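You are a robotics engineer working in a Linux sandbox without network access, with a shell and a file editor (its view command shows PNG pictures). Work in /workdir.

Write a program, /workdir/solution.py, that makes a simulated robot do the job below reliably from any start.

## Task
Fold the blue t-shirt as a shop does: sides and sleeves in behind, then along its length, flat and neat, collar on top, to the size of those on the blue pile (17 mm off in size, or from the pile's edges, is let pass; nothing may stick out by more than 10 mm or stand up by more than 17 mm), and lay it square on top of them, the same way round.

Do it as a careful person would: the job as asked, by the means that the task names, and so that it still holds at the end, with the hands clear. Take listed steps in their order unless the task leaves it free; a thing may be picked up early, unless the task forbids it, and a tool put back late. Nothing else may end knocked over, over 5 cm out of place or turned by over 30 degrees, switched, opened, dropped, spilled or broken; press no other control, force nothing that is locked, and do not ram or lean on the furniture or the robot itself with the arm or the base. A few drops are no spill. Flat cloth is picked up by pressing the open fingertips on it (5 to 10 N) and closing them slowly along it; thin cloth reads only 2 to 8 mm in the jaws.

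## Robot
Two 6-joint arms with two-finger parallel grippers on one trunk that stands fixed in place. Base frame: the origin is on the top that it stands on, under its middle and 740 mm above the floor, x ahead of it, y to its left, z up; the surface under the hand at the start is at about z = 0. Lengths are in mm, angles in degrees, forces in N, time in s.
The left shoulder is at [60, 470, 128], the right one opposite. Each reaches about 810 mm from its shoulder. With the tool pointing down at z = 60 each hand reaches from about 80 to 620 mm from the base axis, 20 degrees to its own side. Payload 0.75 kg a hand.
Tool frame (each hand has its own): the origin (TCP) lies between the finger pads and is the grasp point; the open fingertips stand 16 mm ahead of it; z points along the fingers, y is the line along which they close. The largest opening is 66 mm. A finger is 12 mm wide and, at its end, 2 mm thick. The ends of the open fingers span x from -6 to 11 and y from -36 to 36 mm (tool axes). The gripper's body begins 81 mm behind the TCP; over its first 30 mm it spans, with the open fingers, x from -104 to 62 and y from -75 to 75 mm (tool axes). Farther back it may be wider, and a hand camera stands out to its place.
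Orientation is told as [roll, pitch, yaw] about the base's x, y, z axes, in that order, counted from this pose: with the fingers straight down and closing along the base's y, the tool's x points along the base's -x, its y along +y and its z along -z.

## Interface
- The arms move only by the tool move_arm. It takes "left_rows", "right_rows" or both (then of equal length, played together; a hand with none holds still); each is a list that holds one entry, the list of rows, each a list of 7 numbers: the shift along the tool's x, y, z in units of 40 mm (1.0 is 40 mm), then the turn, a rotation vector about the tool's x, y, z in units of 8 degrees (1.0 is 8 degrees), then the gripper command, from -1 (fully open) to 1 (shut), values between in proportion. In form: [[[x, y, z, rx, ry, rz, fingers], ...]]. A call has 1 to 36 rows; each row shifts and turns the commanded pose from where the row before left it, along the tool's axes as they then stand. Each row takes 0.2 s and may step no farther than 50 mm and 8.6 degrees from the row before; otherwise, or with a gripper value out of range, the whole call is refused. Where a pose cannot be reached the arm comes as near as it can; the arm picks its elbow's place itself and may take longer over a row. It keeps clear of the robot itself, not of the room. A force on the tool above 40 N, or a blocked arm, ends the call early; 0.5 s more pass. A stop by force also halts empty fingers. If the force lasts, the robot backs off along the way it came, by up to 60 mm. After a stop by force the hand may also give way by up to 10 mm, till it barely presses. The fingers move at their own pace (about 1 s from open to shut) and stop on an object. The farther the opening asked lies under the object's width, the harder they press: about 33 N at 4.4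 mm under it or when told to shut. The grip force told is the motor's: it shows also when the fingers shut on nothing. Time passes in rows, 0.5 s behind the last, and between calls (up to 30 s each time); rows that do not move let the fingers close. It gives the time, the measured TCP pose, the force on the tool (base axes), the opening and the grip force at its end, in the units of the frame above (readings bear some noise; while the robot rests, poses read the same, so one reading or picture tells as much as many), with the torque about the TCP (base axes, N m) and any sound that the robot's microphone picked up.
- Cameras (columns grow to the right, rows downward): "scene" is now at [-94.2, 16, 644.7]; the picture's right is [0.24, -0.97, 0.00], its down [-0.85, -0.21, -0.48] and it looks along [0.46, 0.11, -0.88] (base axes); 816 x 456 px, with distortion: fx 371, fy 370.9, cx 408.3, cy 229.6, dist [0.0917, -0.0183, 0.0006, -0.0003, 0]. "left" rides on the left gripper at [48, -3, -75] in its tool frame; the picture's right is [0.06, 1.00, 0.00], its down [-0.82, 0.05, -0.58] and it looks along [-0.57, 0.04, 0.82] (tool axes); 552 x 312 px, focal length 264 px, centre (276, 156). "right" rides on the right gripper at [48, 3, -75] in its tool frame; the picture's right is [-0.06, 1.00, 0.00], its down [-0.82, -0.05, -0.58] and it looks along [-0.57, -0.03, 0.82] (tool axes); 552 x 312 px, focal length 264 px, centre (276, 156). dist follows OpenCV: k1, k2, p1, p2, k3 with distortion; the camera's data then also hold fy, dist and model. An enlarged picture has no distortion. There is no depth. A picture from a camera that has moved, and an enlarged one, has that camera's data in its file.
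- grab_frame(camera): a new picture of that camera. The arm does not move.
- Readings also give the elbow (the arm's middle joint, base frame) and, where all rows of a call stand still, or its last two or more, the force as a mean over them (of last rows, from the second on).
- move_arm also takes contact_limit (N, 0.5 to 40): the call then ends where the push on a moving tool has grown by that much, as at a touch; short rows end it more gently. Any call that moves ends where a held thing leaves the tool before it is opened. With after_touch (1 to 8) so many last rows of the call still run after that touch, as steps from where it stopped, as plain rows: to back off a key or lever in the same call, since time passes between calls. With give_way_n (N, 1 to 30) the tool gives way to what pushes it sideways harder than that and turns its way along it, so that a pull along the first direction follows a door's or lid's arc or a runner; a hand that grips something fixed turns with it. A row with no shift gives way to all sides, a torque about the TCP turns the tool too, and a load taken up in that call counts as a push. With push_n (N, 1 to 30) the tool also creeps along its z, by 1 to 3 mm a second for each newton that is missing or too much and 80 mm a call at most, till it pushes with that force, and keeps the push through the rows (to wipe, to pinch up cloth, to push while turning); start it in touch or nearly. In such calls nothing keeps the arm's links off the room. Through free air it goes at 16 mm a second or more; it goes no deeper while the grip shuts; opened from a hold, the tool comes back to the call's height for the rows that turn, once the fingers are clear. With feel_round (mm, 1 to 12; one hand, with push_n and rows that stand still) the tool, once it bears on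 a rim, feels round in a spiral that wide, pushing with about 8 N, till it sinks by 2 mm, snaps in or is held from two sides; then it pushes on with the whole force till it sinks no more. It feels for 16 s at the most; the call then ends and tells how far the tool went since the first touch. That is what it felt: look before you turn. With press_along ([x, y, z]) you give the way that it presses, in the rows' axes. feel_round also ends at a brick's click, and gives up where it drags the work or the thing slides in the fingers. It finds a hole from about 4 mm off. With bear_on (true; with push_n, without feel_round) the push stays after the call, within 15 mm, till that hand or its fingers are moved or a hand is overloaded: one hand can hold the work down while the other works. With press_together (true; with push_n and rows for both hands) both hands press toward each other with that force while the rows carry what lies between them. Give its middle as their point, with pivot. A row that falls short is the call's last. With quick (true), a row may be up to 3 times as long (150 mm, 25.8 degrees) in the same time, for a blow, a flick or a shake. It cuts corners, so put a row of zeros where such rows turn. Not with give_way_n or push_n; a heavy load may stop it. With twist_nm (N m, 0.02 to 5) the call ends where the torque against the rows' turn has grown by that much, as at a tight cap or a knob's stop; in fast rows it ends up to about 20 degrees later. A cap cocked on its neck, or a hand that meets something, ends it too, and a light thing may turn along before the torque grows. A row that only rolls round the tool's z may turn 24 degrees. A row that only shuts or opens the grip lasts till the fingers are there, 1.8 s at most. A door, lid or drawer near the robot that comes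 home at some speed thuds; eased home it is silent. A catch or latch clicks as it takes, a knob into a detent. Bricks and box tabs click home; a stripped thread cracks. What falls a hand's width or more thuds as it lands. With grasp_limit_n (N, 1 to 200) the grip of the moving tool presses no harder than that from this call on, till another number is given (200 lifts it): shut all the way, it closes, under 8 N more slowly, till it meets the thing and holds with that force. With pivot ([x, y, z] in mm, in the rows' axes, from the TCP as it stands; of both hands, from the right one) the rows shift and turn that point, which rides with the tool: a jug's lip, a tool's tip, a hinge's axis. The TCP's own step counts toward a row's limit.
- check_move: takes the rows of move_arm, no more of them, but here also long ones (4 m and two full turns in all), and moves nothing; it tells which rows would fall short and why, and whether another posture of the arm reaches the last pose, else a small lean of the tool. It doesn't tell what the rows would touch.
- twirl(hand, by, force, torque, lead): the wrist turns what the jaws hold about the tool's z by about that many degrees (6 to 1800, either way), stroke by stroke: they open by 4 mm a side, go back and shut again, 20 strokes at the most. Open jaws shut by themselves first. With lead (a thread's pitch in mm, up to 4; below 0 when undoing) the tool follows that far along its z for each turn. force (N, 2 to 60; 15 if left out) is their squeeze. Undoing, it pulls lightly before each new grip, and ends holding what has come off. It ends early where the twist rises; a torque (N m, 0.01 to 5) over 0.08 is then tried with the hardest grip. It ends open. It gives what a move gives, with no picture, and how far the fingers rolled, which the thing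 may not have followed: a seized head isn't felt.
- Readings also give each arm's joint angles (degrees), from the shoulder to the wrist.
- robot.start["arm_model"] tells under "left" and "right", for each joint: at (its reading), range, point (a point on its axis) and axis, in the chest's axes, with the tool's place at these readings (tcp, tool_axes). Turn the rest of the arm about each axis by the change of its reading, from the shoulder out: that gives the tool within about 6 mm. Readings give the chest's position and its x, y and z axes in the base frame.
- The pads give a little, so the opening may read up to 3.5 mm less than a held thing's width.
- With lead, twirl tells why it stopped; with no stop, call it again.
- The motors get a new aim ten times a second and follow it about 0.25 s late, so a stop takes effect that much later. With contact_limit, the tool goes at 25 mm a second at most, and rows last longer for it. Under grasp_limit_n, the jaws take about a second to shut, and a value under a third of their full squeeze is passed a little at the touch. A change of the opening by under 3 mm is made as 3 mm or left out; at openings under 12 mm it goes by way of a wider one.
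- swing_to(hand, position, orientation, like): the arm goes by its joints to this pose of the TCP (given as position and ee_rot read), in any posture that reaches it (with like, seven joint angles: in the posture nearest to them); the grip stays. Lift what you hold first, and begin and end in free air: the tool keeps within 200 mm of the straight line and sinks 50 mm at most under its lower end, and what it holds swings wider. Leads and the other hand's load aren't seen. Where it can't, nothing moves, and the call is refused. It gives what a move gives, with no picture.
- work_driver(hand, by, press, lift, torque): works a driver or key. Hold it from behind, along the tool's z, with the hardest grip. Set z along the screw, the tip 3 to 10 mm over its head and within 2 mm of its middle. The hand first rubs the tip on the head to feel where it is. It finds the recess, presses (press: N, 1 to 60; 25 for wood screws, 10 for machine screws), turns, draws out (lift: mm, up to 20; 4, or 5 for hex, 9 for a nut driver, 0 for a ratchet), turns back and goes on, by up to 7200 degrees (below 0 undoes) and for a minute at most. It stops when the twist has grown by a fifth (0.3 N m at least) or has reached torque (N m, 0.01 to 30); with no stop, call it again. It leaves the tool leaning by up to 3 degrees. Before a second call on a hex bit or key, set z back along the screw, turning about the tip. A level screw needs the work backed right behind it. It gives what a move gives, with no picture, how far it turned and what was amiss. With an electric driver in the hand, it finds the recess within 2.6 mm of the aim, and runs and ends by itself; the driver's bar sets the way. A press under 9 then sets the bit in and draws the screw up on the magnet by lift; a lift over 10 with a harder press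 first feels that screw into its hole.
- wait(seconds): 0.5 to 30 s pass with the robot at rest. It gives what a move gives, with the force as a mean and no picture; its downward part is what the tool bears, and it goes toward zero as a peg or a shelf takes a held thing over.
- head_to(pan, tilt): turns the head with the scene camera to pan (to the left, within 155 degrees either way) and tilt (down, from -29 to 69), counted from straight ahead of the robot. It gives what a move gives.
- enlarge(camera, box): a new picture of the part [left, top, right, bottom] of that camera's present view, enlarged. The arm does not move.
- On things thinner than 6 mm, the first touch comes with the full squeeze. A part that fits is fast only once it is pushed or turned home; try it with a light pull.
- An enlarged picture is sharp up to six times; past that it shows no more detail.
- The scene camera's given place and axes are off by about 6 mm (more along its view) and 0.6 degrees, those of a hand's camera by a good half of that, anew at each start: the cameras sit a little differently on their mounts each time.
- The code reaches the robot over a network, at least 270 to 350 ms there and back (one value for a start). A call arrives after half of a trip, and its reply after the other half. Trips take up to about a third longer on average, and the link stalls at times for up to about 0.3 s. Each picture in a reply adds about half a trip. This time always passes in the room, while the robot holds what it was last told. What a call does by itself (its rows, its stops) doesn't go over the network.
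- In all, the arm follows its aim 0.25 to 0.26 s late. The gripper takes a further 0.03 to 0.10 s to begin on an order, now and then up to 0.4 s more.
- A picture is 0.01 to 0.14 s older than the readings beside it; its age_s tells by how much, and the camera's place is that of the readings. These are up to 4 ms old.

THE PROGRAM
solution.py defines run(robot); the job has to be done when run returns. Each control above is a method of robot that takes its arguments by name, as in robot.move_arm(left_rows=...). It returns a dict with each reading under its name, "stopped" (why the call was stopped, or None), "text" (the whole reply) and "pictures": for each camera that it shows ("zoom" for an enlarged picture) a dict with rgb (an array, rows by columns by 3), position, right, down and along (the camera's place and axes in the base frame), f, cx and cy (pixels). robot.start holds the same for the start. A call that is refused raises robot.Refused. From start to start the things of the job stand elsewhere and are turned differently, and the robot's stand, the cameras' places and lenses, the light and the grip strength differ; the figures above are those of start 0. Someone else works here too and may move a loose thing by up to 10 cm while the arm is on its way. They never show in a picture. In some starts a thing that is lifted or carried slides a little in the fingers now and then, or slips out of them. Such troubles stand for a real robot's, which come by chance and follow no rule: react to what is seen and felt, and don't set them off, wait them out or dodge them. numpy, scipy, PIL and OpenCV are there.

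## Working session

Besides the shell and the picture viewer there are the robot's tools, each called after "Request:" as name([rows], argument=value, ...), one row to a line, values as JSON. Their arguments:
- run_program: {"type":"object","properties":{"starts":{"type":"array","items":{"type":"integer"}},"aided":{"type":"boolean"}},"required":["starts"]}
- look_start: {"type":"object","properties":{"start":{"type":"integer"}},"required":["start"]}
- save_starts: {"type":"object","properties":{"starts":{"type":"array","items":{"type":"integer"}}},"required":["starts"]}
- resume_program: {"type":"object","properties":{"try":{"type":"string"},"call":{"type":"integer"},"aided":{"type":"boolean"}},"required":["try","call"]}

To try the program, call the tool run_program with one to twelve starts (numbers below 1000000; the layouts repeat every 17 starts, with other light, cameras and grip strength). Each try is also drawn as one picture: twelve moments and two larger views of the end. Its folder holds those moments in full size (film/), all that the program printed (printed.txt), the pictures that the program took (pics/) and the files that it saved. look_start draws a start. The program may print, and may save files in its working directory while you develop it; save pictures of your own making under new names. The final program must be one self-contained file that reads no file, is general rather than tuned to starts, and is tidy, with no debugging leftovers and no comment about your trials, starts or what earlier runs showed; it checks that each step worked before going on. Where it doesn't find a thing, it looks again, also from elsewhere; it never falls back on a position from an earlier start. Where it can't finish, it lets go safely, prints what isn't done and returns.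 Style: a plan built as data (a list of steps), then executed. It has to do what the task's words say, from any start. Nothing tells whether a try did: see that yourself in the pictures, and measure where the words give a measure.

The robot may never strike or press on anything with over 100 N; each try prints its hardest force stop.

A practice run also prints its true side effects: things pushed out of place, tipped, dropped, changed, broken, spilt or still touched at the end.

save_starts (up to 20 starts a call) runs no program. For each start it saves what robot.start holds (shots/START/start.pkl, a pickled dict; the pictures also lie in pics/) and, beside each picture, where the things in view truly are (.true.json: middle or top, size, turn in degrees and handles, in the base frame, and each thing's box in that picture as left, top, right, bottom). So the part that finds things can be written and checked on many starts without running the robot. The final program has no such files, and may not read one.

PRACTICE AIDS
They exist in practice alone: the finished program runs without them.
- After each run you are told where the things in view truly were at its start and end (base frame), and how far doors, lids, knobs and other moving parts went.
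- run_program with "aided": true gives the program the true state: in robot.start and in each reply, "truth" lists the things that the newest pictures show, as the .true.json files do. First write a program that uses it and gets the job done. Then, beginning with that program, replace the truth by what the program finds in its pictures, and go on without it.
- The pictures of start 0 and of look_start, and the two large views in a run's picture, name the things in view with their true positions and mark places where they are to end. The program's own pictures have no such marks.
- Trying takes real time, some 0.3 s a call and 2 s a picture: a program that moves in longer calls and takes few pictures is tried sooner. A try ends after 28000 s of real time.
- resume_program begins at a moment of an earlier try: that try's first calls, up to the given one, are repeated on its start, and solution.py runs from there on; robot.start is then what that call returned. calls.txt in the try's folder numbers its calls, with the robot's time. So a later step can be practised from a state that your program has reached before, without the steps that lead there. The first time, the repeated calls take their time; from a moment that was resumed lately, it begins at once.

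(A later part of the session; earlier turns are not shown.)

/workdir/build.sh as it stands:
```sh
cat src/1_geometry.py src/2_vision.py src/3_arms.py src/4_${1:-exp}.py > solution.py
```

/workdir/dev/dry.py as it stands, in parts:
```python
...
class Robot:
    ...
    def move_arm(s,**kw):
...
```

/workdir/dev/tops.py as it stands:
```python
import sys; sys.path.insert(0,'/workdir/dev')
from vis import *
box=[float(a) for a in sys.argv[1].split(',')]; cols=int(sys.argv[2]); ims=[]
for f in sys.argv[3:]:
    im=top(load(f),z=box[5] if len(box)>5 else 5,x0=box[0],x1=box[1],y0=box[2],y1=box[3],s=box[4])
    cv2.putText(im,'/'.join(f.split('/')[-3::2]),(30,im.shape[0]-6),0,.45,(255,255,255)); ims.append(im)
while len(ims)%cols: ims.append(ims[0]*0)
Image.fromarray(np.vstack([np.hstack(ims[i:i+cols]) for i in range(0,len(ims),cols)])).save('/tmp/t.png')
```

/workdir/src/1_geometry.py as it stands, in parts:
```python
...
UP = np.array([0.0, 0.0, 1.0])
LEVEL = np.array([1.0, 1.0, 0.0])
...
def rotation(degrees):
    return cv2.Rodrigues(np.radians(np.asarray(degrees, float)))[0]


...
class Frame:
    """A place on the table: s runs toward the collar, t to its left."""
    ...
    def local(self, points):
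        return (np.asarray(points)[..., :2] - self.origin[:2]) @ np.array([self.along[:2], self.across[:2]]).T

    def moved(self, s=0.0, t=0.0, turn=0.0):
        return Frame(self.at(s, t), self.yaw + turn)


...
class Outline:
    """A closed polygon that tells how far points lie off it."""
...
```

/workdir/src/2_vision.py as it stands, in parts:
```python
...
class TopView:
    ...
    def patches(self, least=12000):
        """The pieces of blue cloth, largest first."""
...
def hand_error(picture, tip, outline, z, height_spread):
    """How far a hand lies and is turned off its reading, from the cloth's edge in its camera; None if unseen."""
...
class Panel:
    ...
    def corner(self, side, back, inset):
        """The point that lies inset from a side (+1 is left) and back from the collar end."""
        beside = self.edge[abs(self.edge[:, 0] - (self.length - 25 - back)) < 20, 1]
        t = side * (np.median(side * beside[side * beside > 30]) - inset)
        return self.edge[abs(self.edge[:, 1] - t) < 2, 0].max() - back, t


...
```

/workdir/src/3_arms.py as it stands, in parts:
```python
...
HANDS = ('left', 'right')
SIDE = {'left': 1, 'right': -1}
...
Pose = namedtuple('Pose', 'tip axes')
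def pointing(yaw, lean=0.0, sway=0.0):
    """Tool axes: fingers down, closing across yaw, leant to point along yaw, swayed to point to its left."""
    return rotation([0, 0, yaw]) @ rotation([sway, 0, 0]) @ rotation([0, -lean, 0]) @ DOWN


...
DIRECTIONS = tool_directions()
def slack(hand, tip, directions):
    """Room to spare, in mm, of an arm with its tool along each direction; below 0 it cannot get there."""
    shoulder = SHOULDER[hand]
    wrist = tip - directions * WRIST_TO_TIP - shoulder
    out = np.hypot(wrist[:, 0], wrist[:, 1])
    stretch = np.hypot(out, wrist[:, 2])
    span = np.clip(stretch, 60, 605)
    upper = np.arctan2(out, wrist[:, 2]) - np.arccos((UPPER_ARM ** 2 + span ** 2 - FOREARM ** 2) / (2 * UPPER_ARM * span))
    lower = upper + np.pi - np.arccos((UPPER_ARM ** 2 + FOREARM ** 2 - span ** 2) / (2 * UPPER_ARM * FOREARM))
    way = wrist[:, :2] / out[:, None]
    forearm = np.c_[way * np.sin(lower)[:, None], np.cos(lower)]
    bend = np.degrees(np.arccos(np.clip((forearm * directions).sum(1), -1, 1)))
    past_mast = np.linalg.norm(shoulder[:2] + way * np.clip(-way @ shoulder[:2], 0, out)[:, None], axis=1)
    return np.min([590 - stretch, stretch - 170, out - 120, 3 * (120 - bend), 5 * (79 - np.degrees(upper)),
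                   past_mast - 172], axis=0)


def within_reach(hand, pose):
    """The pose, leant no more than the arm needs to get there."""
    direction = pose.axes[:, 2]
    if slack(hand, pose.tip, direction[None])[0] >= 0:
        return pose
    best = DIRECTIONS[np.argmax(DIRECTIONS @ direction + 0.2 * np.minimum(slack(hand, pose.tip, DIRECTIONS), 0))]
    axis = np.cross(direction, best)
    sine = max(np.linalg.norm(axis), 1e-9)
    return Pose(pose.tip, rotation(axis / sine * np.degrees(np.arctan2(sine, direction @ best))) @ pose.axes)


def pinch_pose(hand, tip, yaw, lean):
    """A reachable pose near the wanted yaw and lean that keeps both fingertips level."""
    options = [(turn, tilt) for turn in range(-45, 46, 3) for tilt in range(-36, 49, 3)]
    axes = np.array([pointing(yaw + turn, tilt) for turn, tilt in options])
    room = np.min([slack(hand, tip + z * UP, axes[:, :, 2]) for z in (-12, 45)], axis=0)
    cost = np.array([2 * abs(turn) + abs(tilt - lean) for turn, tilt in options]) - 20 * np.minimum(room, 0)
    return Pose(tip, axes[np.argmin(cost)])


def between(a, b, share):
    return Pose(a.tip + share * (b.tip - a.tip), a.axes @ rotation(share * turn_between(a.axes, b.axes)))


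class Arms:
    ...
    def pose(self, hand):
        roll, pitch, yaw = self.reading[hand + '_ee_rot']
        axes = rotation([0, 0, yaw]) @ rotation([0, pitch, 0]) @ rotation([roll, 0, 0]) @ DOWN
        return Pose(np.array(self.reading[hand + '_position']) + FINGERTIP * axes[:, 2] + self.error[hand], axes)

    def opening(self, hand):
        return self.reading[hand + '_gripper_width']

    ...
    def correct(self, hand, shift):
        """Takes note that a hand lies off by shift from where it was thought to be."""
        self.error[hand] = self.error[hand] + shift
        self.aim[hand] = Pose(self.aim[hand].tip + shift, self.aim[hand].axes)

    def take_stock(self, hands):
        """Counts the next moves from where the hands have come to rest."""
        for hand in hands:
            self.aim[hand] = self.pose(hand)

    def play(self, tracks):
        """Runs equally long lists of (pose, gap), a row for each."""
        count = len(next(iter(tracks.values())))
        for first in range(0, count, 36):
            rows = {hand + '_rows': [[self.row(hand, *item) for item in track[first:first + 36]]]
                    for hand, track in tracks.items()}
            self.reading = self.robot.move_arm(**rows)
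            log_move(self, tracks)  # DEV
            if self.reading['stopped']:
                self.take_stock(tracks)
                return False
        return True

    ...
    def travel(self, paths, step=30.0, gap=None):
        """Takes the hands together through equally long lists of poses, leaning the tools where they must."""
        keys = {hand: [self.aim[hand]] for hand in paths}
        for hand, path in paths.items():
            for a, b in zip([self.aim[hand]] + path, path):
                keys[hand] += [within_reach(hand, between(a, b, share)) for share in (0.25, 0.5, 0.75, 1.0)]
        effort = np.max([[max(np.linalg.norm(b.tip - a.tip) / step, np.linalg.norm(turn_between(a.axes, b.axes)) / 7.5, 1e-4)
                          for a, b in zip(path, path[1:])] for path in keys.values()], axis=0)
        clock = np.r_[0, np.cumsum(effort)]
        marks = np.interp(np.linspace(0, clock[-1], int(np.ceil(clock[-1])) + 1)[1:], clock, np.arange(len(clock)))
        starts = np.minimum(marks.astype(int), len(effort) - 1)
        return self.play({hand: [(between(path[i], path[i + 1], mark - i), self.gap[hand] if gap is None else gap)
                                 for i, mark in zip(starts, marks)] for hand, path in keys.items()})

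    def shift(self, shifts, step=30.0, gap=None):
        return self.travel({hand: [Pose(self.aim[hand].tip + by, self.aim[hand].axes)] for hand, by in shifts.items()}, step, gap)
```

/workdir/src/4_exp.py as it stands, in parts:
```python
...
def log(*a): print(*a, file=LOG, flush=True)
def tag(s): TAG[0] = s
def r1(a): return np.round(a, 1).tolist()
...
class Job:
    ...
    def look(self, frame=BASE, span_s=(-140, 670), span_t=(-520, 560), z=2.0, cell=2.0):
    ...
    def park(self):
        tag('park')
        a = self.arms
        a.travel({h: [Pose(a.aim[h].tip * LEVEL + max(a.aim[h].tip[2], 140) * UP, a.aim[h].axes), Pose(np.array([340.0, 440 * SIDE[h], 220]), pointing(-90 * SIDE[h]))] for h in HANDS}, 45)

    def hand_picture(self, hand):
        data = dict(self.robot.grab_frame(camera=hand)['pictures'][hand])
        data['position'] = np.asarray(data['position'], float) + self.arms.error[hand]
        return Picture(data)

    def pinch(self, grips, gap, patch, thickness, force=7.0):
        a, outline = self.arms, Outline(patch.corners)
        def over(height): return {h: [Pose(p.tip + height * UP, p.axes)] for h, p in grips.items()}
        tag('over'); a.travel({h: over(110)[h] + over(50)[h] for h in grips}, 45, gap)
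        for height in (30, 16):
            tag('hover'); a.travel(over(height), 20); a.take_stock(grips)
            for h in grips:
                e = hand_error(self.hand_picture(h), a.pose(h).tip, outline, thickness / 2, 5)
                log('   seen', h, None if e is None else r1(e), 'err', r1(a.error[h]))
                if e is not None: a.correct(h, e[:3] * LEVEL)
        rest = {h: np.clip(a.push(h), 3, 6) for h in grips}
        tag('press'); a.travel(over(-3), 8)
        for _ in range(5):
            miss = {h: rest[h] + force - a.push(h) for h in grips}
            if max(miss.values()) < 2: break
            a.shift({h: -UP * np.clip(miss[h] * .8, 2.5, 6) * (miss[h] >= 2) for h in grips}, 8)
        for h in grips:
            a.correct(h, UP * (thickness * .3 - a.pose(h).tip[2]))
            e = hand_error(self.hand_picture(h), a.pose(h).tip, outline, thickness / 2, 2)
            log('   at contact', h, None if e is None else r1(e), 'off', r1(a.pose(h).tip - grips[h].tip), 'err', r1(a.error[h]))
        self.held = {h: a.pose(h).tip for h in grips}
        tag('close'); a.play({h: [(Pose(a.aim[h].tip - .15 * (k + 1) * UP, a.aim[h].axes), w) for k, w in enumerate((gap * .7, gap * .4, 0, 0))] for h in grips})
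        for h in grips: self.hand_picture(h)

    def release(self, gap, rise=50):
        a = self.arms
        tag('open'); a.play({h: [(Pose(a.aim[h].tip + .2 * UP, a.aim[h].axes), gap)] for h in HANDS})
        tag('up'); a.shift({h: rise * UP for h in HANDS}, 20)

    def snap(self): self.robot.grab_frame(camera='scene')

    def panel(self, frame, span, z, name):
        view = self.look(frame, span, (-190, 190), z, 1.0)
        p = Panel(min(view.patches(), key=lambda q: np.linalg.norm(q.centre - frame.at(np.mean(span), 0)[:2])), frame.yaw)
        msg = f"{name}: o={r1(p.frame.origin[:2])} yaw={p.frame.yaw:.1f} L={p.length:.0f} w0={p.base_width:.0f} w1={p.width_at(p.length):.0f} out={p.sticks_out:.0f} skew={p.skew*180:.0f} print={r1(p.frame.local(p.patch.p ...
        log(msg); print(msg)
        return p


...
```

View /tmp/a.png

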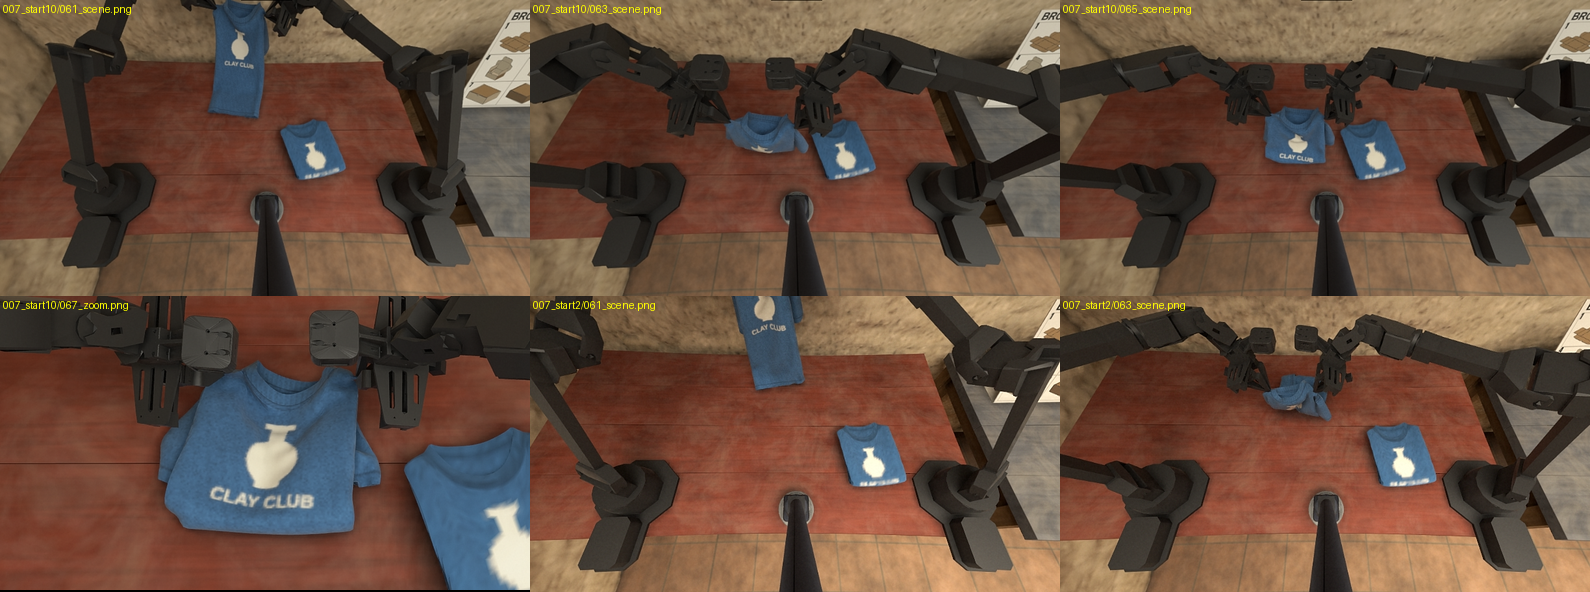

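```bash
cd /workdir && python3 - <<'E'
s=open('src/3_arms.py').read()
s=s.replace('''def pinch_pose(hand, tip, yaw, lean):
    """A reachable pose near the wanted yaw and lean that keeps both fingertips level."""
    options = [(turn, tilt) for turn in range(-45, 46, 3) for tilt in range(-36, 49, 3)]
    axes = np.array([pointing(yaw + turn, tilt) for turn, tilt in options])
    room = np.min([slack(hand, tip + z * UP, axes[:, :, 2]) for z in (-12, 45)], axis=0)
    cost = np.array([2 * abs(turn) + abs(tilt - lean) for turn, tilt in options]) - 20 * np.minimum(room, 0)
    return Pose(tip, axes[np.argmin(cost)])
''','''def pinch_pose(hand, spot, yaw, lean):
    """A reachable pose near the wanted yaw and lean in which both fingertips touch down beside the spot."""
    options = [(turn, tilt) for turn in range(-45, 46, 3) for tilt in range(-36, 49, 3)]
    axes = np.array([pointing(yaw + turn, tilt) for turn, tilt in options])
    room = np.min([slack(hand, spot + z * UP, axes[:, :, 2]) for z in (-12, 45)], axis=0) - 6
    cost = np.array([2 * abs(turn) + abs(tilt - lean) for turn, tilt in options]) - 20 * np.minimum(room, 0)
    best = np.argmin(cost)
    return Pose(spot - (2.5 + 5 * np.tanh(options[best][1] / 10)) * axes[best][:, 0], axes[best])
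''')
s=s.replace('''    def play(self, tracks):''','''    def play(self, tracks, **how):''').replace("self.robot.move_arm(**rows)","self.robot.move_arm(**rows, **how)")
s=s.replace('''            if self.reading['stopped']:
''','''            if self.reading['stopped'] or 'out of reach' in self.reading['text']:
''')
s=s.replace('''keys[hand] += [within_reach(hand, between(a, b, share)) for share in (0.25, 0.5, 0.75, 1.0)]''','''keys[hand] += [within_reach(hand, between(a, b, share), self.error[hand]) for share in (0.25, 0.5, 0.75, 1.0)]''')
s=s.replace('''def within_reach(hand, pose):''','''def within_reach(hand, pose, error):''').replace("if slack(hand, pose.tip, direction[None])[0] >= 0:","if slack(hand, pose.tip - error, direction[None])[0] >= 0:").replace("np.minimum(slack(hand, pose.tip, DIRECTIONS), 0))]","np.minimum(slack(hand, pose.tip - error, DIRECTIONS), 0))]")
s=s.replace("past_mast - 172","past_mast - 176")
open('src/3_arms.py','w').write(s)

s=open('src/4_exp.py').read()
a=s.index("    def pinch("); b=s.index("    def release(")
s=s[:a]+'''    def pinch(self, grips, gap, patch, thickness, force=7.0):
        a, outline, wanted = self.arms, Outline(patch.corners), dict(grips)
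        grips = dict(grips)
        def over(height): return {h: [Pose(p.tip + height * UP, p.axes)] for h, p in grips.items()}
        tag('over'); a.travel({h: over(110)[h] + over(55)[h] for h in grips}, 45, gap)
        for height in (32, 18):
            tag('hover'); a.travel(over(height), 20); a.take_stock(grips)
            for h in grips:
                e = hand_error(self.hand_picture(h), a.pose(h).tip, outline, thickness / 2, 5)
                log('   seen', h, None if e is None else r1(e), 'err', r1(a.error[h]))
                if e is not None:
                    a.correct(h, e[:3] * LEVEL)
                    level = np.cross(wanted[h].axes[:, 1], UP)
                    grips[h] = Pose(wanted[h].tip, rotation(-0.8 * np.clip(e[3:] @ level, -5, 5) * level) @ wanted[h].axes)
        tag('near'); a.travel(over(7), 8)
        down = np.mean([-grips[h].axes[2] for h in grips], axis=0)
        how = dict(push_n=force, press_along=[float(v) for v in down / np.linalg.norm(down)])
        def still(gaps): return {h: [(a.aim[h], w) for w in gaps] for h in grips}
        tag('press')
        try: a.play(still([gap] * 8), **how)
        except self.robot.Refused as e:
            log('refused', e); how.pop('press_along'); a.play(still([gap] * 8), **how)
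        log(a.reading['text'][-300:])
        for h in grips: self.hand_picture(h)
        self.held = {h: a.pose(h).tip for h in grips}
        tag('close'); a.play(still([gap * .7, gap * .4, 0, 0]), **how)
        for h in grips: self.hand_picture(h)
        a.take_stock(grips)
        for h in grips: a.correct(h, UP * (thickness * .3 + (2.5 + 5 * np.tanh(-grips[h].axes[2, 0] * 5.7)) * -grips[h].axes[2, 0] - a.pose(h).tip[2]))
        log('   err', {h: r1(a.error[h]) for h in grips})
        tag('raise'); a.shift({h: 55 * UP for h in grips}, 20)
        tag('settle'); a.shift({h: -16 * UP for h in grips}, 8); a.take_stock(grips)
        print('w', [a.opening(h) for h in grips])

'''+s[b:]
a=s.index("    # sides")
s=s[:a]+'''    # sides
    grips = {'left': pinch_pose('left', shirt.at(400, -95, 2), shirt.yaw, 0), 'right': pinch_pose('right', shirt.at(24, -92, 2), shirt.yaw + 180, 15)}
    tag('turn'); a.travel({'left': [Pose(shirt.at(404, 60, 170), pointing(shirt.yaw))], 'right': [Pose(np.array([260., -80, 190]), pointing(120))]}, 45, 36)
    j.pinch(grips, 36, patch, 3, 6)
    s_at = {h: shirt.local(j.held[h])[0] for h in HANDS}; log('held', {h: r1(shirt.local(j.held[h])) for h in HANDS})
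    if min(a.opening(h) for h in HANDS) < .8: return
    W = Frame((125, 88), 0)
    axes = {h: rotation([0, 0, -shirt.yaw]) @ grips[h].axes for h in HANDS}
    def line(keys, step=30): return a.travel({h: [Pose(W.at(s_at[h] - (4 if h == 'left' else 0), t - 95 + (dl if h == 'left' else 0), z), axes[h]) for t, z, dl in keys] for h in HANDS}, step)
    tag('hang'); line([(80, 220, 0), (40, 372, 0), (8, 372, V['dl'])], 35)
    tag('lay1'); line([(188, 180, V['dl'])])
    tag('lay2'); line([(8, 8, 0)], 25)
    j.release(22); j.park()
    strip = j.panel(W, (-40, 490), 4, 'strip')
    # length
    def corners(panel, back, inset, z):
        return {h: pinch_pose(h, panel.frame.at(*panel.corner(SIDE[h], back, inset), z), panel.frame.yaw - 90 * SIDE[h], 33) for h in HANDS}
    inset, back, gap = V['grip']
    grips = corners(strip, back, inset, 8); j.pinch(grips, gap, strip.patch, 8, V['f'])
    at = {h: strip.frame.local(j.held[h]) for h in HANDS}; log('held', {h: r1(at[h]) for h in HANDS})
    if min(a.opening(h) for h in HANDS) < .8: return
    mid = np.mean([at[h] for h in HANDS], axis=0); free = mid[0] - gap / 2 + 5
    F = Frame((0, 85), 0)
    def line(F, keys, step=30): return a.travel({h: [Pose(F.at(s + at[h][0] - mid[0], at[h][1], z), pointing(F.yaw - 90 * SIDE[h], 33, SIDE[h] * sw)) for s, z, sw in keys] for h in HANDS}, step)
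    z1 = free - 125
    tag('lift'); line(F, [(590, z1 + 20, 0)]); j.snap()
    view = j.look(F, (200, 520), (-150, 150), 3, 1.0)
    edge = F.local(max(view.patches(3000), key=lambda q: q.area).edge); hem = np.percentile(edge[abs(edge[:, 1]) < 60, 0], 5); print('hem', round(hem)); log('hem', hem)
    x2 = hem - np.sqrt(free ** 2 - z1 ** 2) + V['x2']
    fold = hem - 208
    tag('peel'); line(F, [(hem - 100, z1, 0), (max(x2, 130), z1, 0)]); j.snap()
    tag('down'); line(F, [(max(fold + 5, 130), free - 212 + 8, 0)]); j.snap()
    top = free - 222
    tag('over'); line(F, [(fold + top * .65, top * .55, V['sway']), (fold + top + 8, 38, V['sway'])], 25)
    j.look(F, (fold - 60, fold + 300), (-190, 190), 10, 1.0)
    tag('set'); line(F, [(fold + top + 12, 16, V['sway'])], 15)
    j.release(gap * .7); j.park()
    packet = j.panel(F, (fold - 80, fold + 320), 10, 'packet')
    if packet.sticks_out > 20 or abs(packet.width - 186) > 25: return
    # transfer
    grips = corners(packet, back + 10, inset, 16); j.pinch(grips, gap + 6, packet.patch, 16, V['f'])
    at = {h: packet.frame.local(j.held[h]) for h in HANDS}; log('held', {h: r1(at[h]) for h in HANDS})
    if min(a.opening(h) for h in HANDS) < .8: return
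    mid = np.mean([at[h] for h in HANDS], axis=0); free = mid[0] - gap / 2
    P = pile.frame.moved((pile.length - packet.length) / 2)
    P = P.moved(max(0, 90 - P.at(0, 60)[0]))
    tag('lift'); line(packet.frame, [(mid[0] - 90, free + 85, 0)]); j.snap()
    tag('carry'); line(P, [(0, free + 70, 0)]); j.snap()
    tag('lay'); line(P, [(free - 50, 110, V['sway']), (free, 72, V['sway'])], 25)
    j.look(P, (-60, 300), (-170, 170), 55, 1.0)
    tag('set'); line(P, [(free + 2, 56, V['sway'])], 15)
    j.release(gap * .8); j.park()
    j.look(P, (-60, 300), (-170, 170), 55, 1.0)
    print('time', a.reading['time_s'], 'real', round(time.time() - T0[0]))

GA, GB, GC = (22, 30, 38), (32, 45, 46), (24, 18, 54)
VARIANTS = {None: None}
for n, k in enumerate((1, 2, 4, 5, 6, 7, 8, 9, 10, 11, 12, 15)):
    VARIANTS[k] = dict(grip=(GA, GB, GC)[n % 3], f=(6, 10)[n // 3 % 2], sway=(25, 0)[n // 6], dl=(12, 24)[n % 2], x2=0)
'''
open('src/4_exp.py','w').write(s)
E
sh build.sh exp; python3 dev/dry.py 1 5 7 10 12 15 2>&1 | cut -c1-170 | awk '/DRY/{c++; if(c>4) next} /=====/{c=0} {print}'
```

```text
===== 1
variant 1 {'grip': (22, 30, 38), 'f': 6, 'sway': 25, 'dl': 12, 'x2': 0}
w [3.5, 3.5]
strip: o=[131.0, 86.1] yaw=0.4 L=444 w0=183 w1=183 out=1 skew=1 print=[271.4, 0.2]
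w [6, 6]
hem 200
   DRY WARN ['over'] right 3 [103.   0. 131.] [ 86.   2. 123. -29.   4.   9. 341.]
   DRY WARN ['over'] right 4 [114.   0. 115.] [ 84.   4. 124. -60.   3.  39. 337.]
   DRY WARN ['over'] right 5 [132.   1. 100.] [ 83.   6. 123. -51.   4.  29. 342.]
   DRY WARN ['over'] right 6 [150.   2.  85.] [ 81.   9. 121. -56.   6.  33. 348.]
packet: o=[-14.6, 77.7] yaw=1.3 L=232 w0=183 w1=183 out=1 skew=-1 print=[56.7, 0.4]
w [9, 9]
time 99.4 real 2
===== 5
variant 5 {'grip': (22, 30, 38), 'f': 10, 'sway': 25, 'dl': 24, 'x2': 0}
w [3.5, 3.5]
strip: o=[130.9, 85.8] yaw=1.0 L=443 w0=183 w1=184 out=1 skew=-0 print=[271.3, 0.4]
w [6, 6]
hem 200
   DRY WARN ['over'] right 4 [102.   2. 131.] [ 87.   2. 124. -85.   5.  66. 336.]
   DRY WARN ['over'] right 5 [112.   2. 116.] [ 85.   4. 124. -96.   4.  75. 335.]
   DRY WARN ['over'] right 6 [130.   3. 101.] [ 83.   6. 122. -52.   4.  29. 343.]
   DRY WARN ['over'] right 7 [149.   3.  85.] [ 81.   9. 121. -56.   6.  33. 349.]
packet: o=[-14.8, 79.8] yaw=0.6 L=231 w0=183 w1=183 out=1 skew=-1 print=[56.7, 0.4]
w [9, 9]
time 99.2 real 5
===== 7
variant 7 {'grip': (24, 18, 54), 'f': 10, 'sway': 25, 'dl': 24, 'x2': 0}
w [3.5, 3.5]
strip: o=[131.9, 84.7] yaw=1.1 L=443 w0=183 w1=184 out=1 skew=-0 print=[271.5, 0.3]
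w [6, 6]
hem 200
   DRY WARN ['over'] right 4 [104.   3. 130.] [  87.    2.  125. -109.    6.   89.  333.]
   DRY WARN ['over'] right 5 [119.   3. 115.] [ 84.   4. 123. -51.   2.  29. 340.]
   DRY WARN ['over'] right 6 [137.   4. 100.] [ 82.   7. 122. -41.   4.  18. 346.]
   DRY WARN ['over'] right 7 [155.   4.  85.] [ 80.   9. 120. -50.   6.  26. 351.]
packet: o=[-9.4, 80.9] yaw=0.8 L=231 w0=183 w1=183 out=1 skew=-0 print=[56.5, 0.4]
w [9, 9]
time 98.6 real 7
===== 10
variant 10 {'grip': (24, 18, 54), 'f': 6, 'sway': 0, 'dl': 12, 'x2': 0}
w [3.5, 3.5]
strip: o=[130.9, 84.4] yaw=1.1 L=443 w0=183 w1=184 out=1 skew=-0 print=[271.5, 0.6]
w [6, 6]
hem 200
packet: o=[-6.0, 83.4] yaw=-0.1 L=232 w0=183 w1=184 out=1 skew=-0 print=[57.1, 0.4]
w [9, 9]
time 98.2 real 9
===== 12
variant 12 {'grip': (32, 45, 46), 'f': 10, 'sway': 0, 'dl': 12, 'x2': 0}
w [3.5, 3.5]
strip: o=[131.2, 85.8] yaw=0.8 L=443 w0=184 w1=183 out=1 skew=-0 print=[271.5, 0.3]
w [6, 6]
hem 200
packet: o=[-27.3, 83.6] yaw=-0.1 L=231 w0=183 w1=184 out=1 skew=1 print=[56.8, 0.2]
w [9, 9]
time 100.0 real 11
===== 15
variant 15 {'grip': (24, 18, 54), 'f': 10, 'sway': 0, 'dl': 24, 'x2': 0}
w [3.5, 3.5]
strip: o=[132.3, 85.9] yaw=0.8 L=444 w0=183 w1=183 out=1 skew=-0 print=[271.4, 0.3]
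w [6, 6]
hem 200
packet: o=[-5.0, 82.5] yaw=0.0 L=231 w0=183 w1=183 out=0 skew=0 print=[56.6, 0.6]
w [9, 9]
time 99.8 real 13
```

```bash
cd /workdir && python3 dev/tops.py 150,660,-70,260,1.5,3 3 runs/007_start10/pics/061_scene.png runs/007_start10/pics/073_zoom.png runs/007_start6/pics/06[1-4]_scene.png 2>&1 | tail -1; grep held runs/007_start10/log.txt
```

```text
held {'left': [402.7, -98.5], 'right': [18.0, -93.6]}
held {'left': [395.4, 76.7], 'right': [402.7, -73.2]}
held {'left': [172.1, 74.7], 'right': [195.3, -73.7]}
```

View /tmp/t.png

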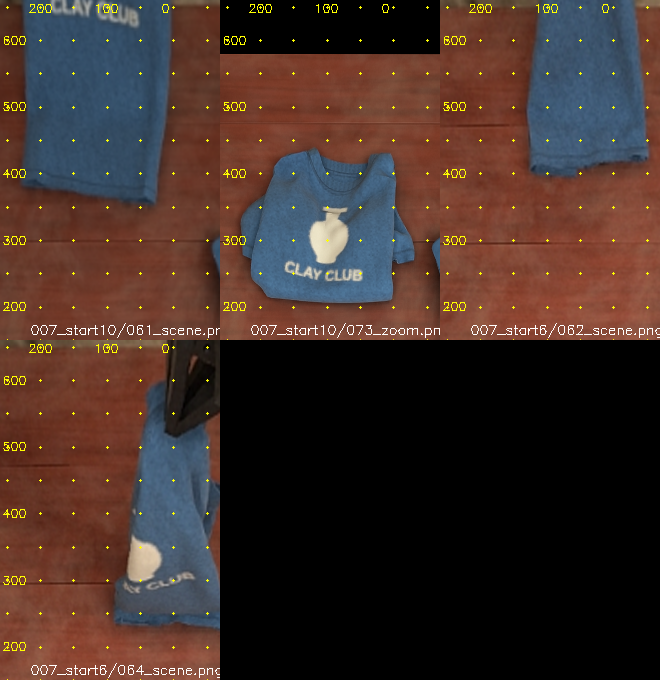

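```bash
cd /workdir && sed -i 's/z1 = free - 125/z1 = free - 105/; s/(590, z1 + 20, 0)/(585, z1 + 35, 0)/; s/view = j.look(F, (200, 520)/view = j.look(F, (200, 620)/; s/hem = np.percentile(edge\[abs(edge\[:, 1\]) < 60, 0\], 5);/hem = max(340, np.median(np.sort(edge[abs(edge[:, 1]) < 60, 0])[:100]));/' src/4_exp.py && sh build.sh exp && python3 dev/dry.py 1 10 2>&1 | cut -c1-150
```

```text
===== 1
variant 1 {'grip': (22, 30, 38), 'f': 6, 'sway': 25, 'dl': 12, 'x2': 0}
w [3.5, 3.5]
strip: o=[131.0, 86.1] yaw=0.4 L=444 w0=183 w1=183 out=1 skew=1 print=[271.4, 0.2]
w [6, 6]
hem 340
   DRY WARN ['over'] left 9 [304. 162.  71.] [-49.  -2. 136. -41.   8.  87. 281.]
   DRY WARN ['set'] left 0 [306. 162.  60.] [-49.  -0. 137. -57.   6. 103. 279.]
   DRY WARN ['set'] left 1 [308. 162.  49.] [-48.   2. 137. -79.   6. 126. 277.]
   DRY WARN ['open'] left 0 [308. 162.  49.] [-48.   2. 137. -78.   6. 125. 277.]
   DRY WARN ['up'] left 0 [308. 162.  66.] [-48.  -1. 136. -49.   8.  95. 282.]
packet: o=[124.3, 80.9] yaw=0.5 L=231 w0=183 w1=183 out=1 skew=-0 print=[56.6, 0.8]
w [9, 9]
time 99.6 real 2
===== 10
variant 10 {'grip': (24, 18, 54), 'f': 6, 'sway': 0, 'dl': 12, 'x2': 0}
w [3.5, 3.5]
strip: o=[130.9, 84.4] yaw=1.1 L=443 w0=183 w1=184 out=1 skew=-0 print=[271.5, 0.6]
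w [6, 6]
hem 340
packet: o=[134.2, 83.4] yaw=-0.2 L=232 w0=183 w1=184 out=1 skew=1 print=[56.1, 0.2]
w [9, 9]
time 98.6 real 4
```

Request:
run_program(starts=[1,2,4,5,6,7,8,9,10,11,12,15], aided=true)

```text
start 1: the program ran to its end; ended at 94 s after 59 calls; force stops 0; side effects: none; picture: runs/008_start1/film.png
truly, at the start (base frame, mm): blue t-shirt middle [291.0, 87.0, 2.0], its own corners (two of the hem, then the upper outer ends) [[37.0, 216.0, 2.0], [87.0, -113.0, 2.0], [443.0, -145.0, 3.0], [366.0, 354.0, 3.0]], the middle of its top edge [492.0, 118.0, 2.0], 100% lying open; folded blue t-shirt middle [253.0, -287.0, 31.0], turned -92.0 degrees; folded blue t-shirt middle [263.0, -297.0, 10.0], turned -94.0 degrees
truly, at the end (base frame, mm): blue t-shirt middle [278.0, 79.0, 15.0], its own corners (two of the hem, then the upper outer ends) [[250.0, 107.0, 1.0], [244.0, 48.0, 1.0], [256.0, -61.0, 1.0], [261.0, 253.0, 5.0]], the middle of its top edge [432.0, 90.0, 2.0], 42% lying open; folded blue t-shirt middle [253.0, -287.0, 31.0], turned -92.0 degrees; folded blue t-shirt middle [263.0, -297.0, 10.0], turned -94.0 degrees
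variant 1 {'grip': (22, 30, 38), 'f': 6, 'sway': 25, 'dl': 12, 'x2': 0}
w [2.9, 5.0]
strip: o=[121.7, 92.3] yaw=-1.2 L=442 w0=189 w1=185 out=2 skew=-13 print=[280.2, -4.7]
w [3.6, 2.9]
hem 433
packet: o=[195.9, 106.3] yaw=-7.2 L=254 w0=294 w1=237 out=18 skew=-0 print=[109.9, -19.5]

start 2: the program ran to its end; ended at 70 s after 45 calls; force stops 0; side effects: club tee is still touched; picture: runs/008_start2/film.png
truly, at the start (base frame, mm): blue t-shirt middle [279.0, 216.0, 2.0], its own corners (two of the hem, then the upper outer ends) [[16.0, 328.0, 2.0], [90.0, 3.0, 2.0], [446.0, -5.0, 3.0], [335.0, 488.0, 3.0]], the middle of its top edge [477.0, 261.0, 2.0], 100% lying open; folded blue t-shirt middle [182.0, -240.0, 31.0], turned -83.0 degrees; folded blue t-shirt middle [196.0, -242.0, 10.0], turned -86.0 degrees
truly, at the end (base frame, mm): blue t-shirt middle [371.0, 80.0, 9.0], its own corners (two of the hem, then the upper outer ends) [[145.0, 128.0, 2.0], [150.0, 50.0, 2.0], [502.0, 123.0, 23.0], [461.0, 15.0, 1.0]], the middle of its top edge [544.0, 96.0, 10.0], 49% lying open; folded blue t-shirt middle [196.0, -242.0, 10.0], turned -86.0 degrees; folded blue t-shirt middle [182.0, -240.0, 31.0], turned -83.0 degrees
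variant 2 {'grip': (32, 45, 46), 'f': 6, 'sway': 25, 'dl': 24, 'x2': 0}
w [3.3, 3.0]
strip: o=[121.7, 87.4] yaw=-1.1 L=443 w0=193 w1=176 out=4 skew=-13 print=[281.2, 3.5]
w [5.3, 0.0]

start 4: the program ran to its end; ended at 77 s after 45 calls; force stops 0; side effects: club tee is still touched; picture: runs/008_start4/film.png
truly, at the start (base frame, mm): blue t-shirt middle [276.0, 220.0, 2.0], its own corners (two of the hem, then the upper outer ends) [[2.0, 301.0, 2.0], [112.0, -14.0, 2.0], [467.0, 20.0, 3.0], [301.0, 496.0, 3.0]], the middle of its top edge [467.0, 287.0, 2.0], 100% lying open; folded blue t-shirt middle [192.0, -231.0, 31.0], turned -89.0 degrees; folded blue t-shirt middle [203.0, -239.0, 10.0], turned -92.0 degrees
truly, at the end (base frame, mm): blue t-shirt middle [364.0, 56.0, 9.0], its own corners (two of the hem, then the upper outer ends) [[139.0, 138.0, 2.0], [150.0, 29.0, 1.0], [501.0, 73.0, 9.0], [430.0, 4.0, 1.0]], the middle of its top edge [533.0, 23.0, 20.0], 53% lying open; folded blue t-shirt middle [203.0, -239.0, 10.0], turned -92.0 degrees; folded blue t-shirt middle [192.0, -231.0, 31.0], turned -89.0 degrees
variant 4 {'grip': (24, 18, 54), 'f': 6, 'sway': 25, 'dl': 12, 'x2': 0}
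w [3.2, 2.9]
strip: o=[119.9, 96.3] yaw=-2.1 L=446 w0=205 w1=197 out=7 skew=-18 print=[279.4, -0.8]
w [0.0, 3.8]

start 5: the program ran to its end; ended at 98 s after 59 calls; force stops 0; side effects: none; picture: runs/008_start5/film.png
truly, at the start (base frame, mm): blue t-shirt middle [277.0, 122.0, 2.0], its own corners (two of the hem, then the upper outer ends) [[9.0, 220.0, 2.0], [98.0, -101.0, 2.0], [455.0, -91.0, 3.0], [320.0, 395.0, 3.0]], the middle of its top edge [472.0, 176.0, 2.0], 100% lying open; folded blue t-shirt middle [168.0, -257.0, 31.0], turned -114.0 degrees; folded blue t-shirt middle [173.0, -264.0, 10.0], turned -117.0 degrees
truly, at the end (base frame, mm): blue t-shirt middle [272.0, 85.0, 16.0], its own corners (two of the hem, then the upper outer ends) [[251.0, 97.0, 2.0], [277.0, 45.0, 1.0], [221.0, -57.0, 2.0], [265.0, 213.0, 1.0]], the middle of its top edge [403.0, 76.0, 2.0], 35% lying open; folded blue t-shirt middle [168.0, -257.0, 31.0], turned -114.0 degrees; folded blue t-shirt middle [173.0, -264.0, 10.0], turned -117.0 degrees
variant 5 {'grip': (22, 30, 38), 'f': 10, 'sway': 25, 'dl': 24, 'x2': 0}
w [3.5, 5.3]
strip: o=[121.8, 88.9] yaw=1.1 L=442 w0=191 w1=188 out=3 skew=-5 print=[277.9, -8.9]
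w [3.2, 2.1]
hem 416
packet: o=[181.6, 63.3] yaw=9.0 L=241 w0=267 w1=197 out=25 skew=27 print=[97.2, 4.3]

start 6: the program ran to its end; ended at 139 s after 86 calls; force stops 0; side effects: none; picture: runs/008_start6/film.png
truly, at the start (base frame, mm): blue t-shirt middle [293.0, 178.0, 2.0], its own corners (two of the hem, then the upper outer ends) [[46.0, 321.0, 2.0], [79.0, -11.0, 2.0], [431.0, -62.0, 2.0], [383.0, 440.0, 3.0]], the middle of its top edge [495.0, 197.0, 2.0], 100% lying open; folded blue t-shirt middle [214.0, -211.0, 31.0], turned -106.0 degrees; folded blue t-shirt middle [221.0, -222.0, 10.0], turned -108.0 degrees
truly, at the end (base frame, mm): blue t-shirt middle [198.0, -155.0, 48.0], its own corners (two of the hem, then the upper outer ends) [[148.0, -25.0, 2.0], [193.0, -35.0, 3.0], [211.0, -194.0, 43.0], [192.0, -181.0, 64.0]], the middle of its top edge [258.0, -240.0, 43.0], 27% lying open; folded blue t-shirt middle [214.0, -211.0, 31.0], turned -106.0 degrees; folded blue t-shirt middle [221.0, -222.0, 10.0], turned -108.0 degrees
variant 6 {'grip': (32, 45, 46), 'f': 10, 'sway': 25, 'dl': 12, 'x2': 0}
w [3.5, 3.0]
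strip: o=[122.9, 98.2] yaw=-2.1 L=442 w0=185 w1=202 out=4 skew=-13 print=[279.1, -5.8]
w [5.7, 4.3]
hem 425
packet: o=[180.9, 79.5] yaw=-1.6 L=256 w0=193 w1=219 out=7 skew=-17 print=[114.7, -8.9]
w [6.2, 6.5]
time 138.6 real 1029

start 7: the program ran to its end; ended at 100 s after 59 calls; force stops 0; side effects: none; picture: runs/008_start7/film.png
truly, at the start (base frame, mm): blue t-shirt middle [289.0, 208.0, 2.0], its own corners (two of the hem, then the upper outer ends) [[24.0, 313.0, 2.0], [105.0, -10.0, 2.0], [462.0, -9.0, 3.0], [339.0, 480.0, 3.0]], the middle of its top edge [486.0, 257.0, 2.0], 100% lying open; folded blue t-shirt middle [250.0, -201.0, 31.0], turned -82.0 degrees; folded blue t-shirt middle [264.0, -202.0, 10.0], turned -85.0 degrees
truly, at the end (base frame, mm): blue t-shirt middle [285.0, 100.0, 14.0], its own corners (two of the hem, then the upper outer ends) [[267.0, 130.0, 1.0], [255.0, 43.0, 1.0], [278.0, -30.0, 1.0], [323.0, 175.0, 1.0]], the middle of its top edge [428.0, 96.0, 2.0], 38% lying open; folded blue t-shirt middle [250.0, -201.0, 31.0], turned -82.0 degrees; folded blue t-shirt middle [264.0, -202.0, 10.0], turned -85.0 degrees
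variant 7 {'grip': (24, 18, 54), 'f': 10, 'sway': 25, 'dl': 24, 'x2': 0}
w [4.5, 4.8]
strip: o=[117.9, 75.6] yaw=0.8 L=441 w0=189 w1=204 out=3 skew=-6 print=[278.5, 3.1]
w [3.8, 4.5]
hem 422
packet: o=[175.3, 109.3] yaw=-11.9 L=264 w0=223 w1=251 out=24 skew=-8 print=[95.9, 9.9]

start 8: the program ran to its end; ended at 32 s after 22 calls; force stops 0; side effects: club tee is still touched; picture: runs/008_start8/film.png
truly, at the start (base frame, mm): blue t-shirt middle [306.0, 121.0, 2.0], its own corners (two of the hem, then the upper outer ends) [[73.0, 286.0, 2.0], [76.0, -47.0, 2.0], [423.0, -130.0, 3.0], [419.0, 374.0, 3.0]], the middle of its top edge [509.0, 123.0, 2.0], 100% lying open; folded blue t-shirt middle [169.0, -247.0, 31.0], turned -92.0 degrees; folded blue t-shirt middle [180.0, -257.0, 10.0], turned -94.0 degrees
truly, at the end (base frame, mm): blue t-shirt middle [300.0, 105.0, 4.0], its own corners (two of the hem, then the upper outer ends) [[66.0, 257.0, 2.0], [67.0, -17.0, 2.0], [406.0, -141.0, 2.0], [411.0, 353.0, 3.0]], the middle of its top edge [504.0, 104.0, 2.0], 99% lying open; folded blue t-shirt middle [169.0, -247.0, 31.0], turned -92.0 degrees; folded blue t-shirt middle [180.0, -257.0, 10.0], turned -94.0 degrees
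variant 8 {'grip': (22, 30, 38), 'f': 6, 'sway': 0, 'dl': 12, 'x2': 0}
w [0.0, 3.5]

start 9: the program ran to its end; ended at 74 s after 45 calls; force stops 0; side effects: club tee is still touched; picture: runs/008_start9/film.png
truly, at the start (base frame, mm): blue t-shirt middle [286.0, 111.0, 2.0], its own corners (two of the hem, then the upper outer ends) [[18.0, 209.0, 2.0], [107.0, -112.0, 2.0], [464.0, -102.0, 3.0], [329.0, 384.0, 3.0]], the middle of its top edge [481.0, 165.0, 2.0], 100% lying open; folded blue t-shirt middle [201.0, -236.0, 31.0], turned -113.0 degrees; folded blue t-shirt middle [206.0, -242.0, 10.0], turned -115.0 degrees
truly, at the end (base frame, mm): blue t-shirt middle [354.0, 80.0, 8.0], its own corners (two of the hem, then the upper outer ends) [[126.0, 117.0, 2.0], [124.0, 54.0, 2.0], [477.0, 131.0, 18.0], [438.0, 24.0, 1.0]], the middle of its top edge [541.0, 96.0, 2.0], 51% lying open; folded blue t-shirt middle [201.0, -236.0, 31.0], turned -113.0 degrees; folded blue t-shirt middle [206.0, -242.0, 10.0], turned -115.0 degrees
variant 9 {'grip': (32, 45, 46), 'f': 6, 'sway': 0, 'dl': 24, 'x2': 0}
w [4.5, 4.2]
strip: o=[125.4, 84.6] yaw=-1.3 L=446 w0=188 w1=182 out=5 skew=-6 print=[281.1, 1.3]
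w [3.0, 0.0]

start 10: the program ran to its end; ended at 144 s after 86 calls; force stops 0; side effects: none; picture: runs/008_start10/film.png
truly, at the start (base frame, mm): blue t-shirt middle [284.0, 219.0, 2.0], its own corners (two of the hem, then the upper outer ends) [[12.0, 307.0, 2.0], [114.0, -10.0, 2.0], [470.0, 14.0, 3.0], [316.0, 494.0, 3.0]], the middle of its top edge [477.0, 281.0, 2.0], 100% lying open; folded blue t-shirt middle [212.0, -159.0, 31.0], turned -76.0 degrees; folded blue t-shirt middle [226.0, -158.0, 10.0], turned -79.0 degrees
truly, at the end (base frame, mm): blue t-shirt middle [183.0, -125.0, 48.0], its own corners (two of the hem, then the upper outer ends) [[124.0, -37.0, 1.0], [216.0, -24.0, 4.0], [201.0, -302.0, 1.0], [156.0, -97.0, 47.0]], the middle of its top edge [297.0, -148.0, 43.0], 33% lying open; folded blue t-shirt middle [212.0, -159.0, 31.0], turned -76.0 degrees; folded blue t-shirt middle [226.0, -158.0, 10.0], turned -79.0 degrees
variant 10 {'grip': (24, 18, 54), 'f': 6, 'sway': 0, 'dl': 12, 'x2': 0}
w [3.9, 3.4]
strip: o=[118.9, 94.8] yaw=-1.5 L=443 w0=193 w1=192 out=5 skew=-14 print=[279.1, -3.8]
w [3.9, 2.0]
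hem 440
packet: o=[207.8, 66.0] yaw=4.3 L=246 w0=237 w1=171 out=7 skew=-15 print=[115.2, 3.5]
w [5.0, 4.2]
time 143.8 real 1002

start 11: the program ran to its end; ended at 74 s after 45 calls; force stops 0; side effects: club tee is still touched; picture: runs/008_start11/film.png
truly, at the start (base frame, mm): blue t-shirt middle [288.0, 166.0, 2.0], its own corners (two of the hem, then the upper outer ends) [[18.0, 258.0, 2.0], [115.0, -61.0, 2.0], [471.0, -42.0, 3.0], [324.0, 441.0, 3.0]], the middle of its top edge [482.0, 225.0, 2.0], 100% lying open; folded blue t-shirt middle [134.0, -231.0, 31.0], turned -98.0 degrees; folded blue t-shirt middle [143.0, -246.0, 10.0], turned -101.0 degrees
truly, at the end (base frame, mm): blue t-shirt middle [368.0, 77.0, 8.0], its own corners (two of the hem, then the upper outer ends) [[147.0, 99.0, 2.0], [136.0, 26.0, 2.0], [474.0, 134.0, 11.0], [485.0, 41.0, 1.0]], the middle of its top edge [553.0, 59.0, 2.0], 51% lying open; folded blue t-shirt middle [143.0, -246.0, 10.0], turned -101.0 degrees; folded blue t-shirt middle [134.0, -231.0, 31.0], turned -98.0 degrees
variant 11 {'grip': (22, 30, 38), 'f': 10, 'sway': 0, 'dl': 24, 'x2': 0}
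w [3.3, 3.0]
strip: o=[114.5, 78.1] yaw=1.1 L=450 w0=192 w1=188 out=2 skew=13 print=[279.8, -4.9]
w [0.0, 3.0]

start 12: the program ran to its end; ended at 145 s after 86 calls; force stops 0; side effects: none; picture: runs/008_start12/film.png
truly, at the start (base frame, mm): blue t-shirt middle [271.0, 131.0, 2.0], its own corners (two of the hem, then the upper outer ends) [[1.0, 222.0, 2.0], [99.0, -96.0, 2.0], [455.0, -77.0, 3.0], [305.0, 405.0, 2.0]], the middle of its top edge [465.0, 190.0, 2.0], 100% lying open; folded blue t-shirt middle [263.0, -305.0, 31.0], turned -114.0 degrees; folded blue t-shirt middle [268.0, -311.0, 10.0], turned -117.0 degrees
truly, at the end (base frame, mm): blue t-shirt middle [225.0, -254.0, 48.0], its own corners (two of the hem, then the upper outer ends) [[185.0, -119.0, 2.0], [226.0, -126.0, 6.0], [242.0, -287.0, 43.0], [224.0, -267.0, 45.0]], the middle of its top edge [289.0, -332.0, 43.0], 28% lying open; folded blue t-shirt middle [263.0, -305.0, 31.0], turned -114.0 degrees; folded blue t-shirt middle [268.0, -311.0, 10.0], turned -117.0 degrees
variant 12 {'grip': (32, 45, 46), 'f': 10, 'sway': 0, 'dl': 12, 'x2': 0}
w [2.9, 4.4]
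strip: o=[121.2, 83.1] yaw=0.9 L=447 w0=186 w1=206 out=4 skew=-3 print=[277.4, -7.5]
w [4.6, 5.1]
hem 445
packet: o=[187.8, 68.5] yaw=3.1 L=266 w0=218 w1=201 out=3 skew=-24 print=[122.1, -7.7]
w [4.2, 4.9]
time 144.0 real 1008

start 15: the program ran to its end; ended at 83 s after 45 calls; force stops 0; side effects: club tee is still touched; picture: runs/008_start15/film.png
truly, at the start (base frame, mm): blue t-shirt middle [276.0, 142.0, 2.0], its own corners (two of the hem, then the upper outer ends) [[15.0, 257.0, 2.0], [84.0, -69.0, 2.0], [441.0, -81.0, 3.0], [336.0, 413.0, 3.0]], the middle of its top edge [474.0, 184.0, 2.0], 100% lying open; folded blue t-shirt middle [246.0, -283.0, 31.0], turned -63.0 degrees; folded blue t-shirt middle [258.0, -289.0, 10.0], turned -66.0 degrees
truly, at the end (base frame, mm): blue t-shirt middle [361.0, 78.0, 8.0], its own corners (two of the hem, then the upper outer ends) [[138.0, 146.0, 2.0], [135.0, 67.0, 2.0], [494.0, 107.0, 11.0], [464.0, 41.0, 1.0]], the middle of its top edge [546.0, 43.0, 4.0], 54% lying open; folded blue t-shirt middle [258.0, -289.0, 10.0], turned -66.0 degrees; folded blue t-shirt middle [246.0, -283.0, 31.0], turned -63.0 degrees
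variant 15 {'grip': (24, 18, 54), 'f': 10, 'sway': 0, 'dl': 24, 'x2': 0}
w [3.2, 2.9]
strip: o=[122.6, 94.7] yaw=-1.0 L=443 w0=185 w1=210 out=6 skew=-9 print=[279.8, -8.2]
w [0.0, 3.6]
```

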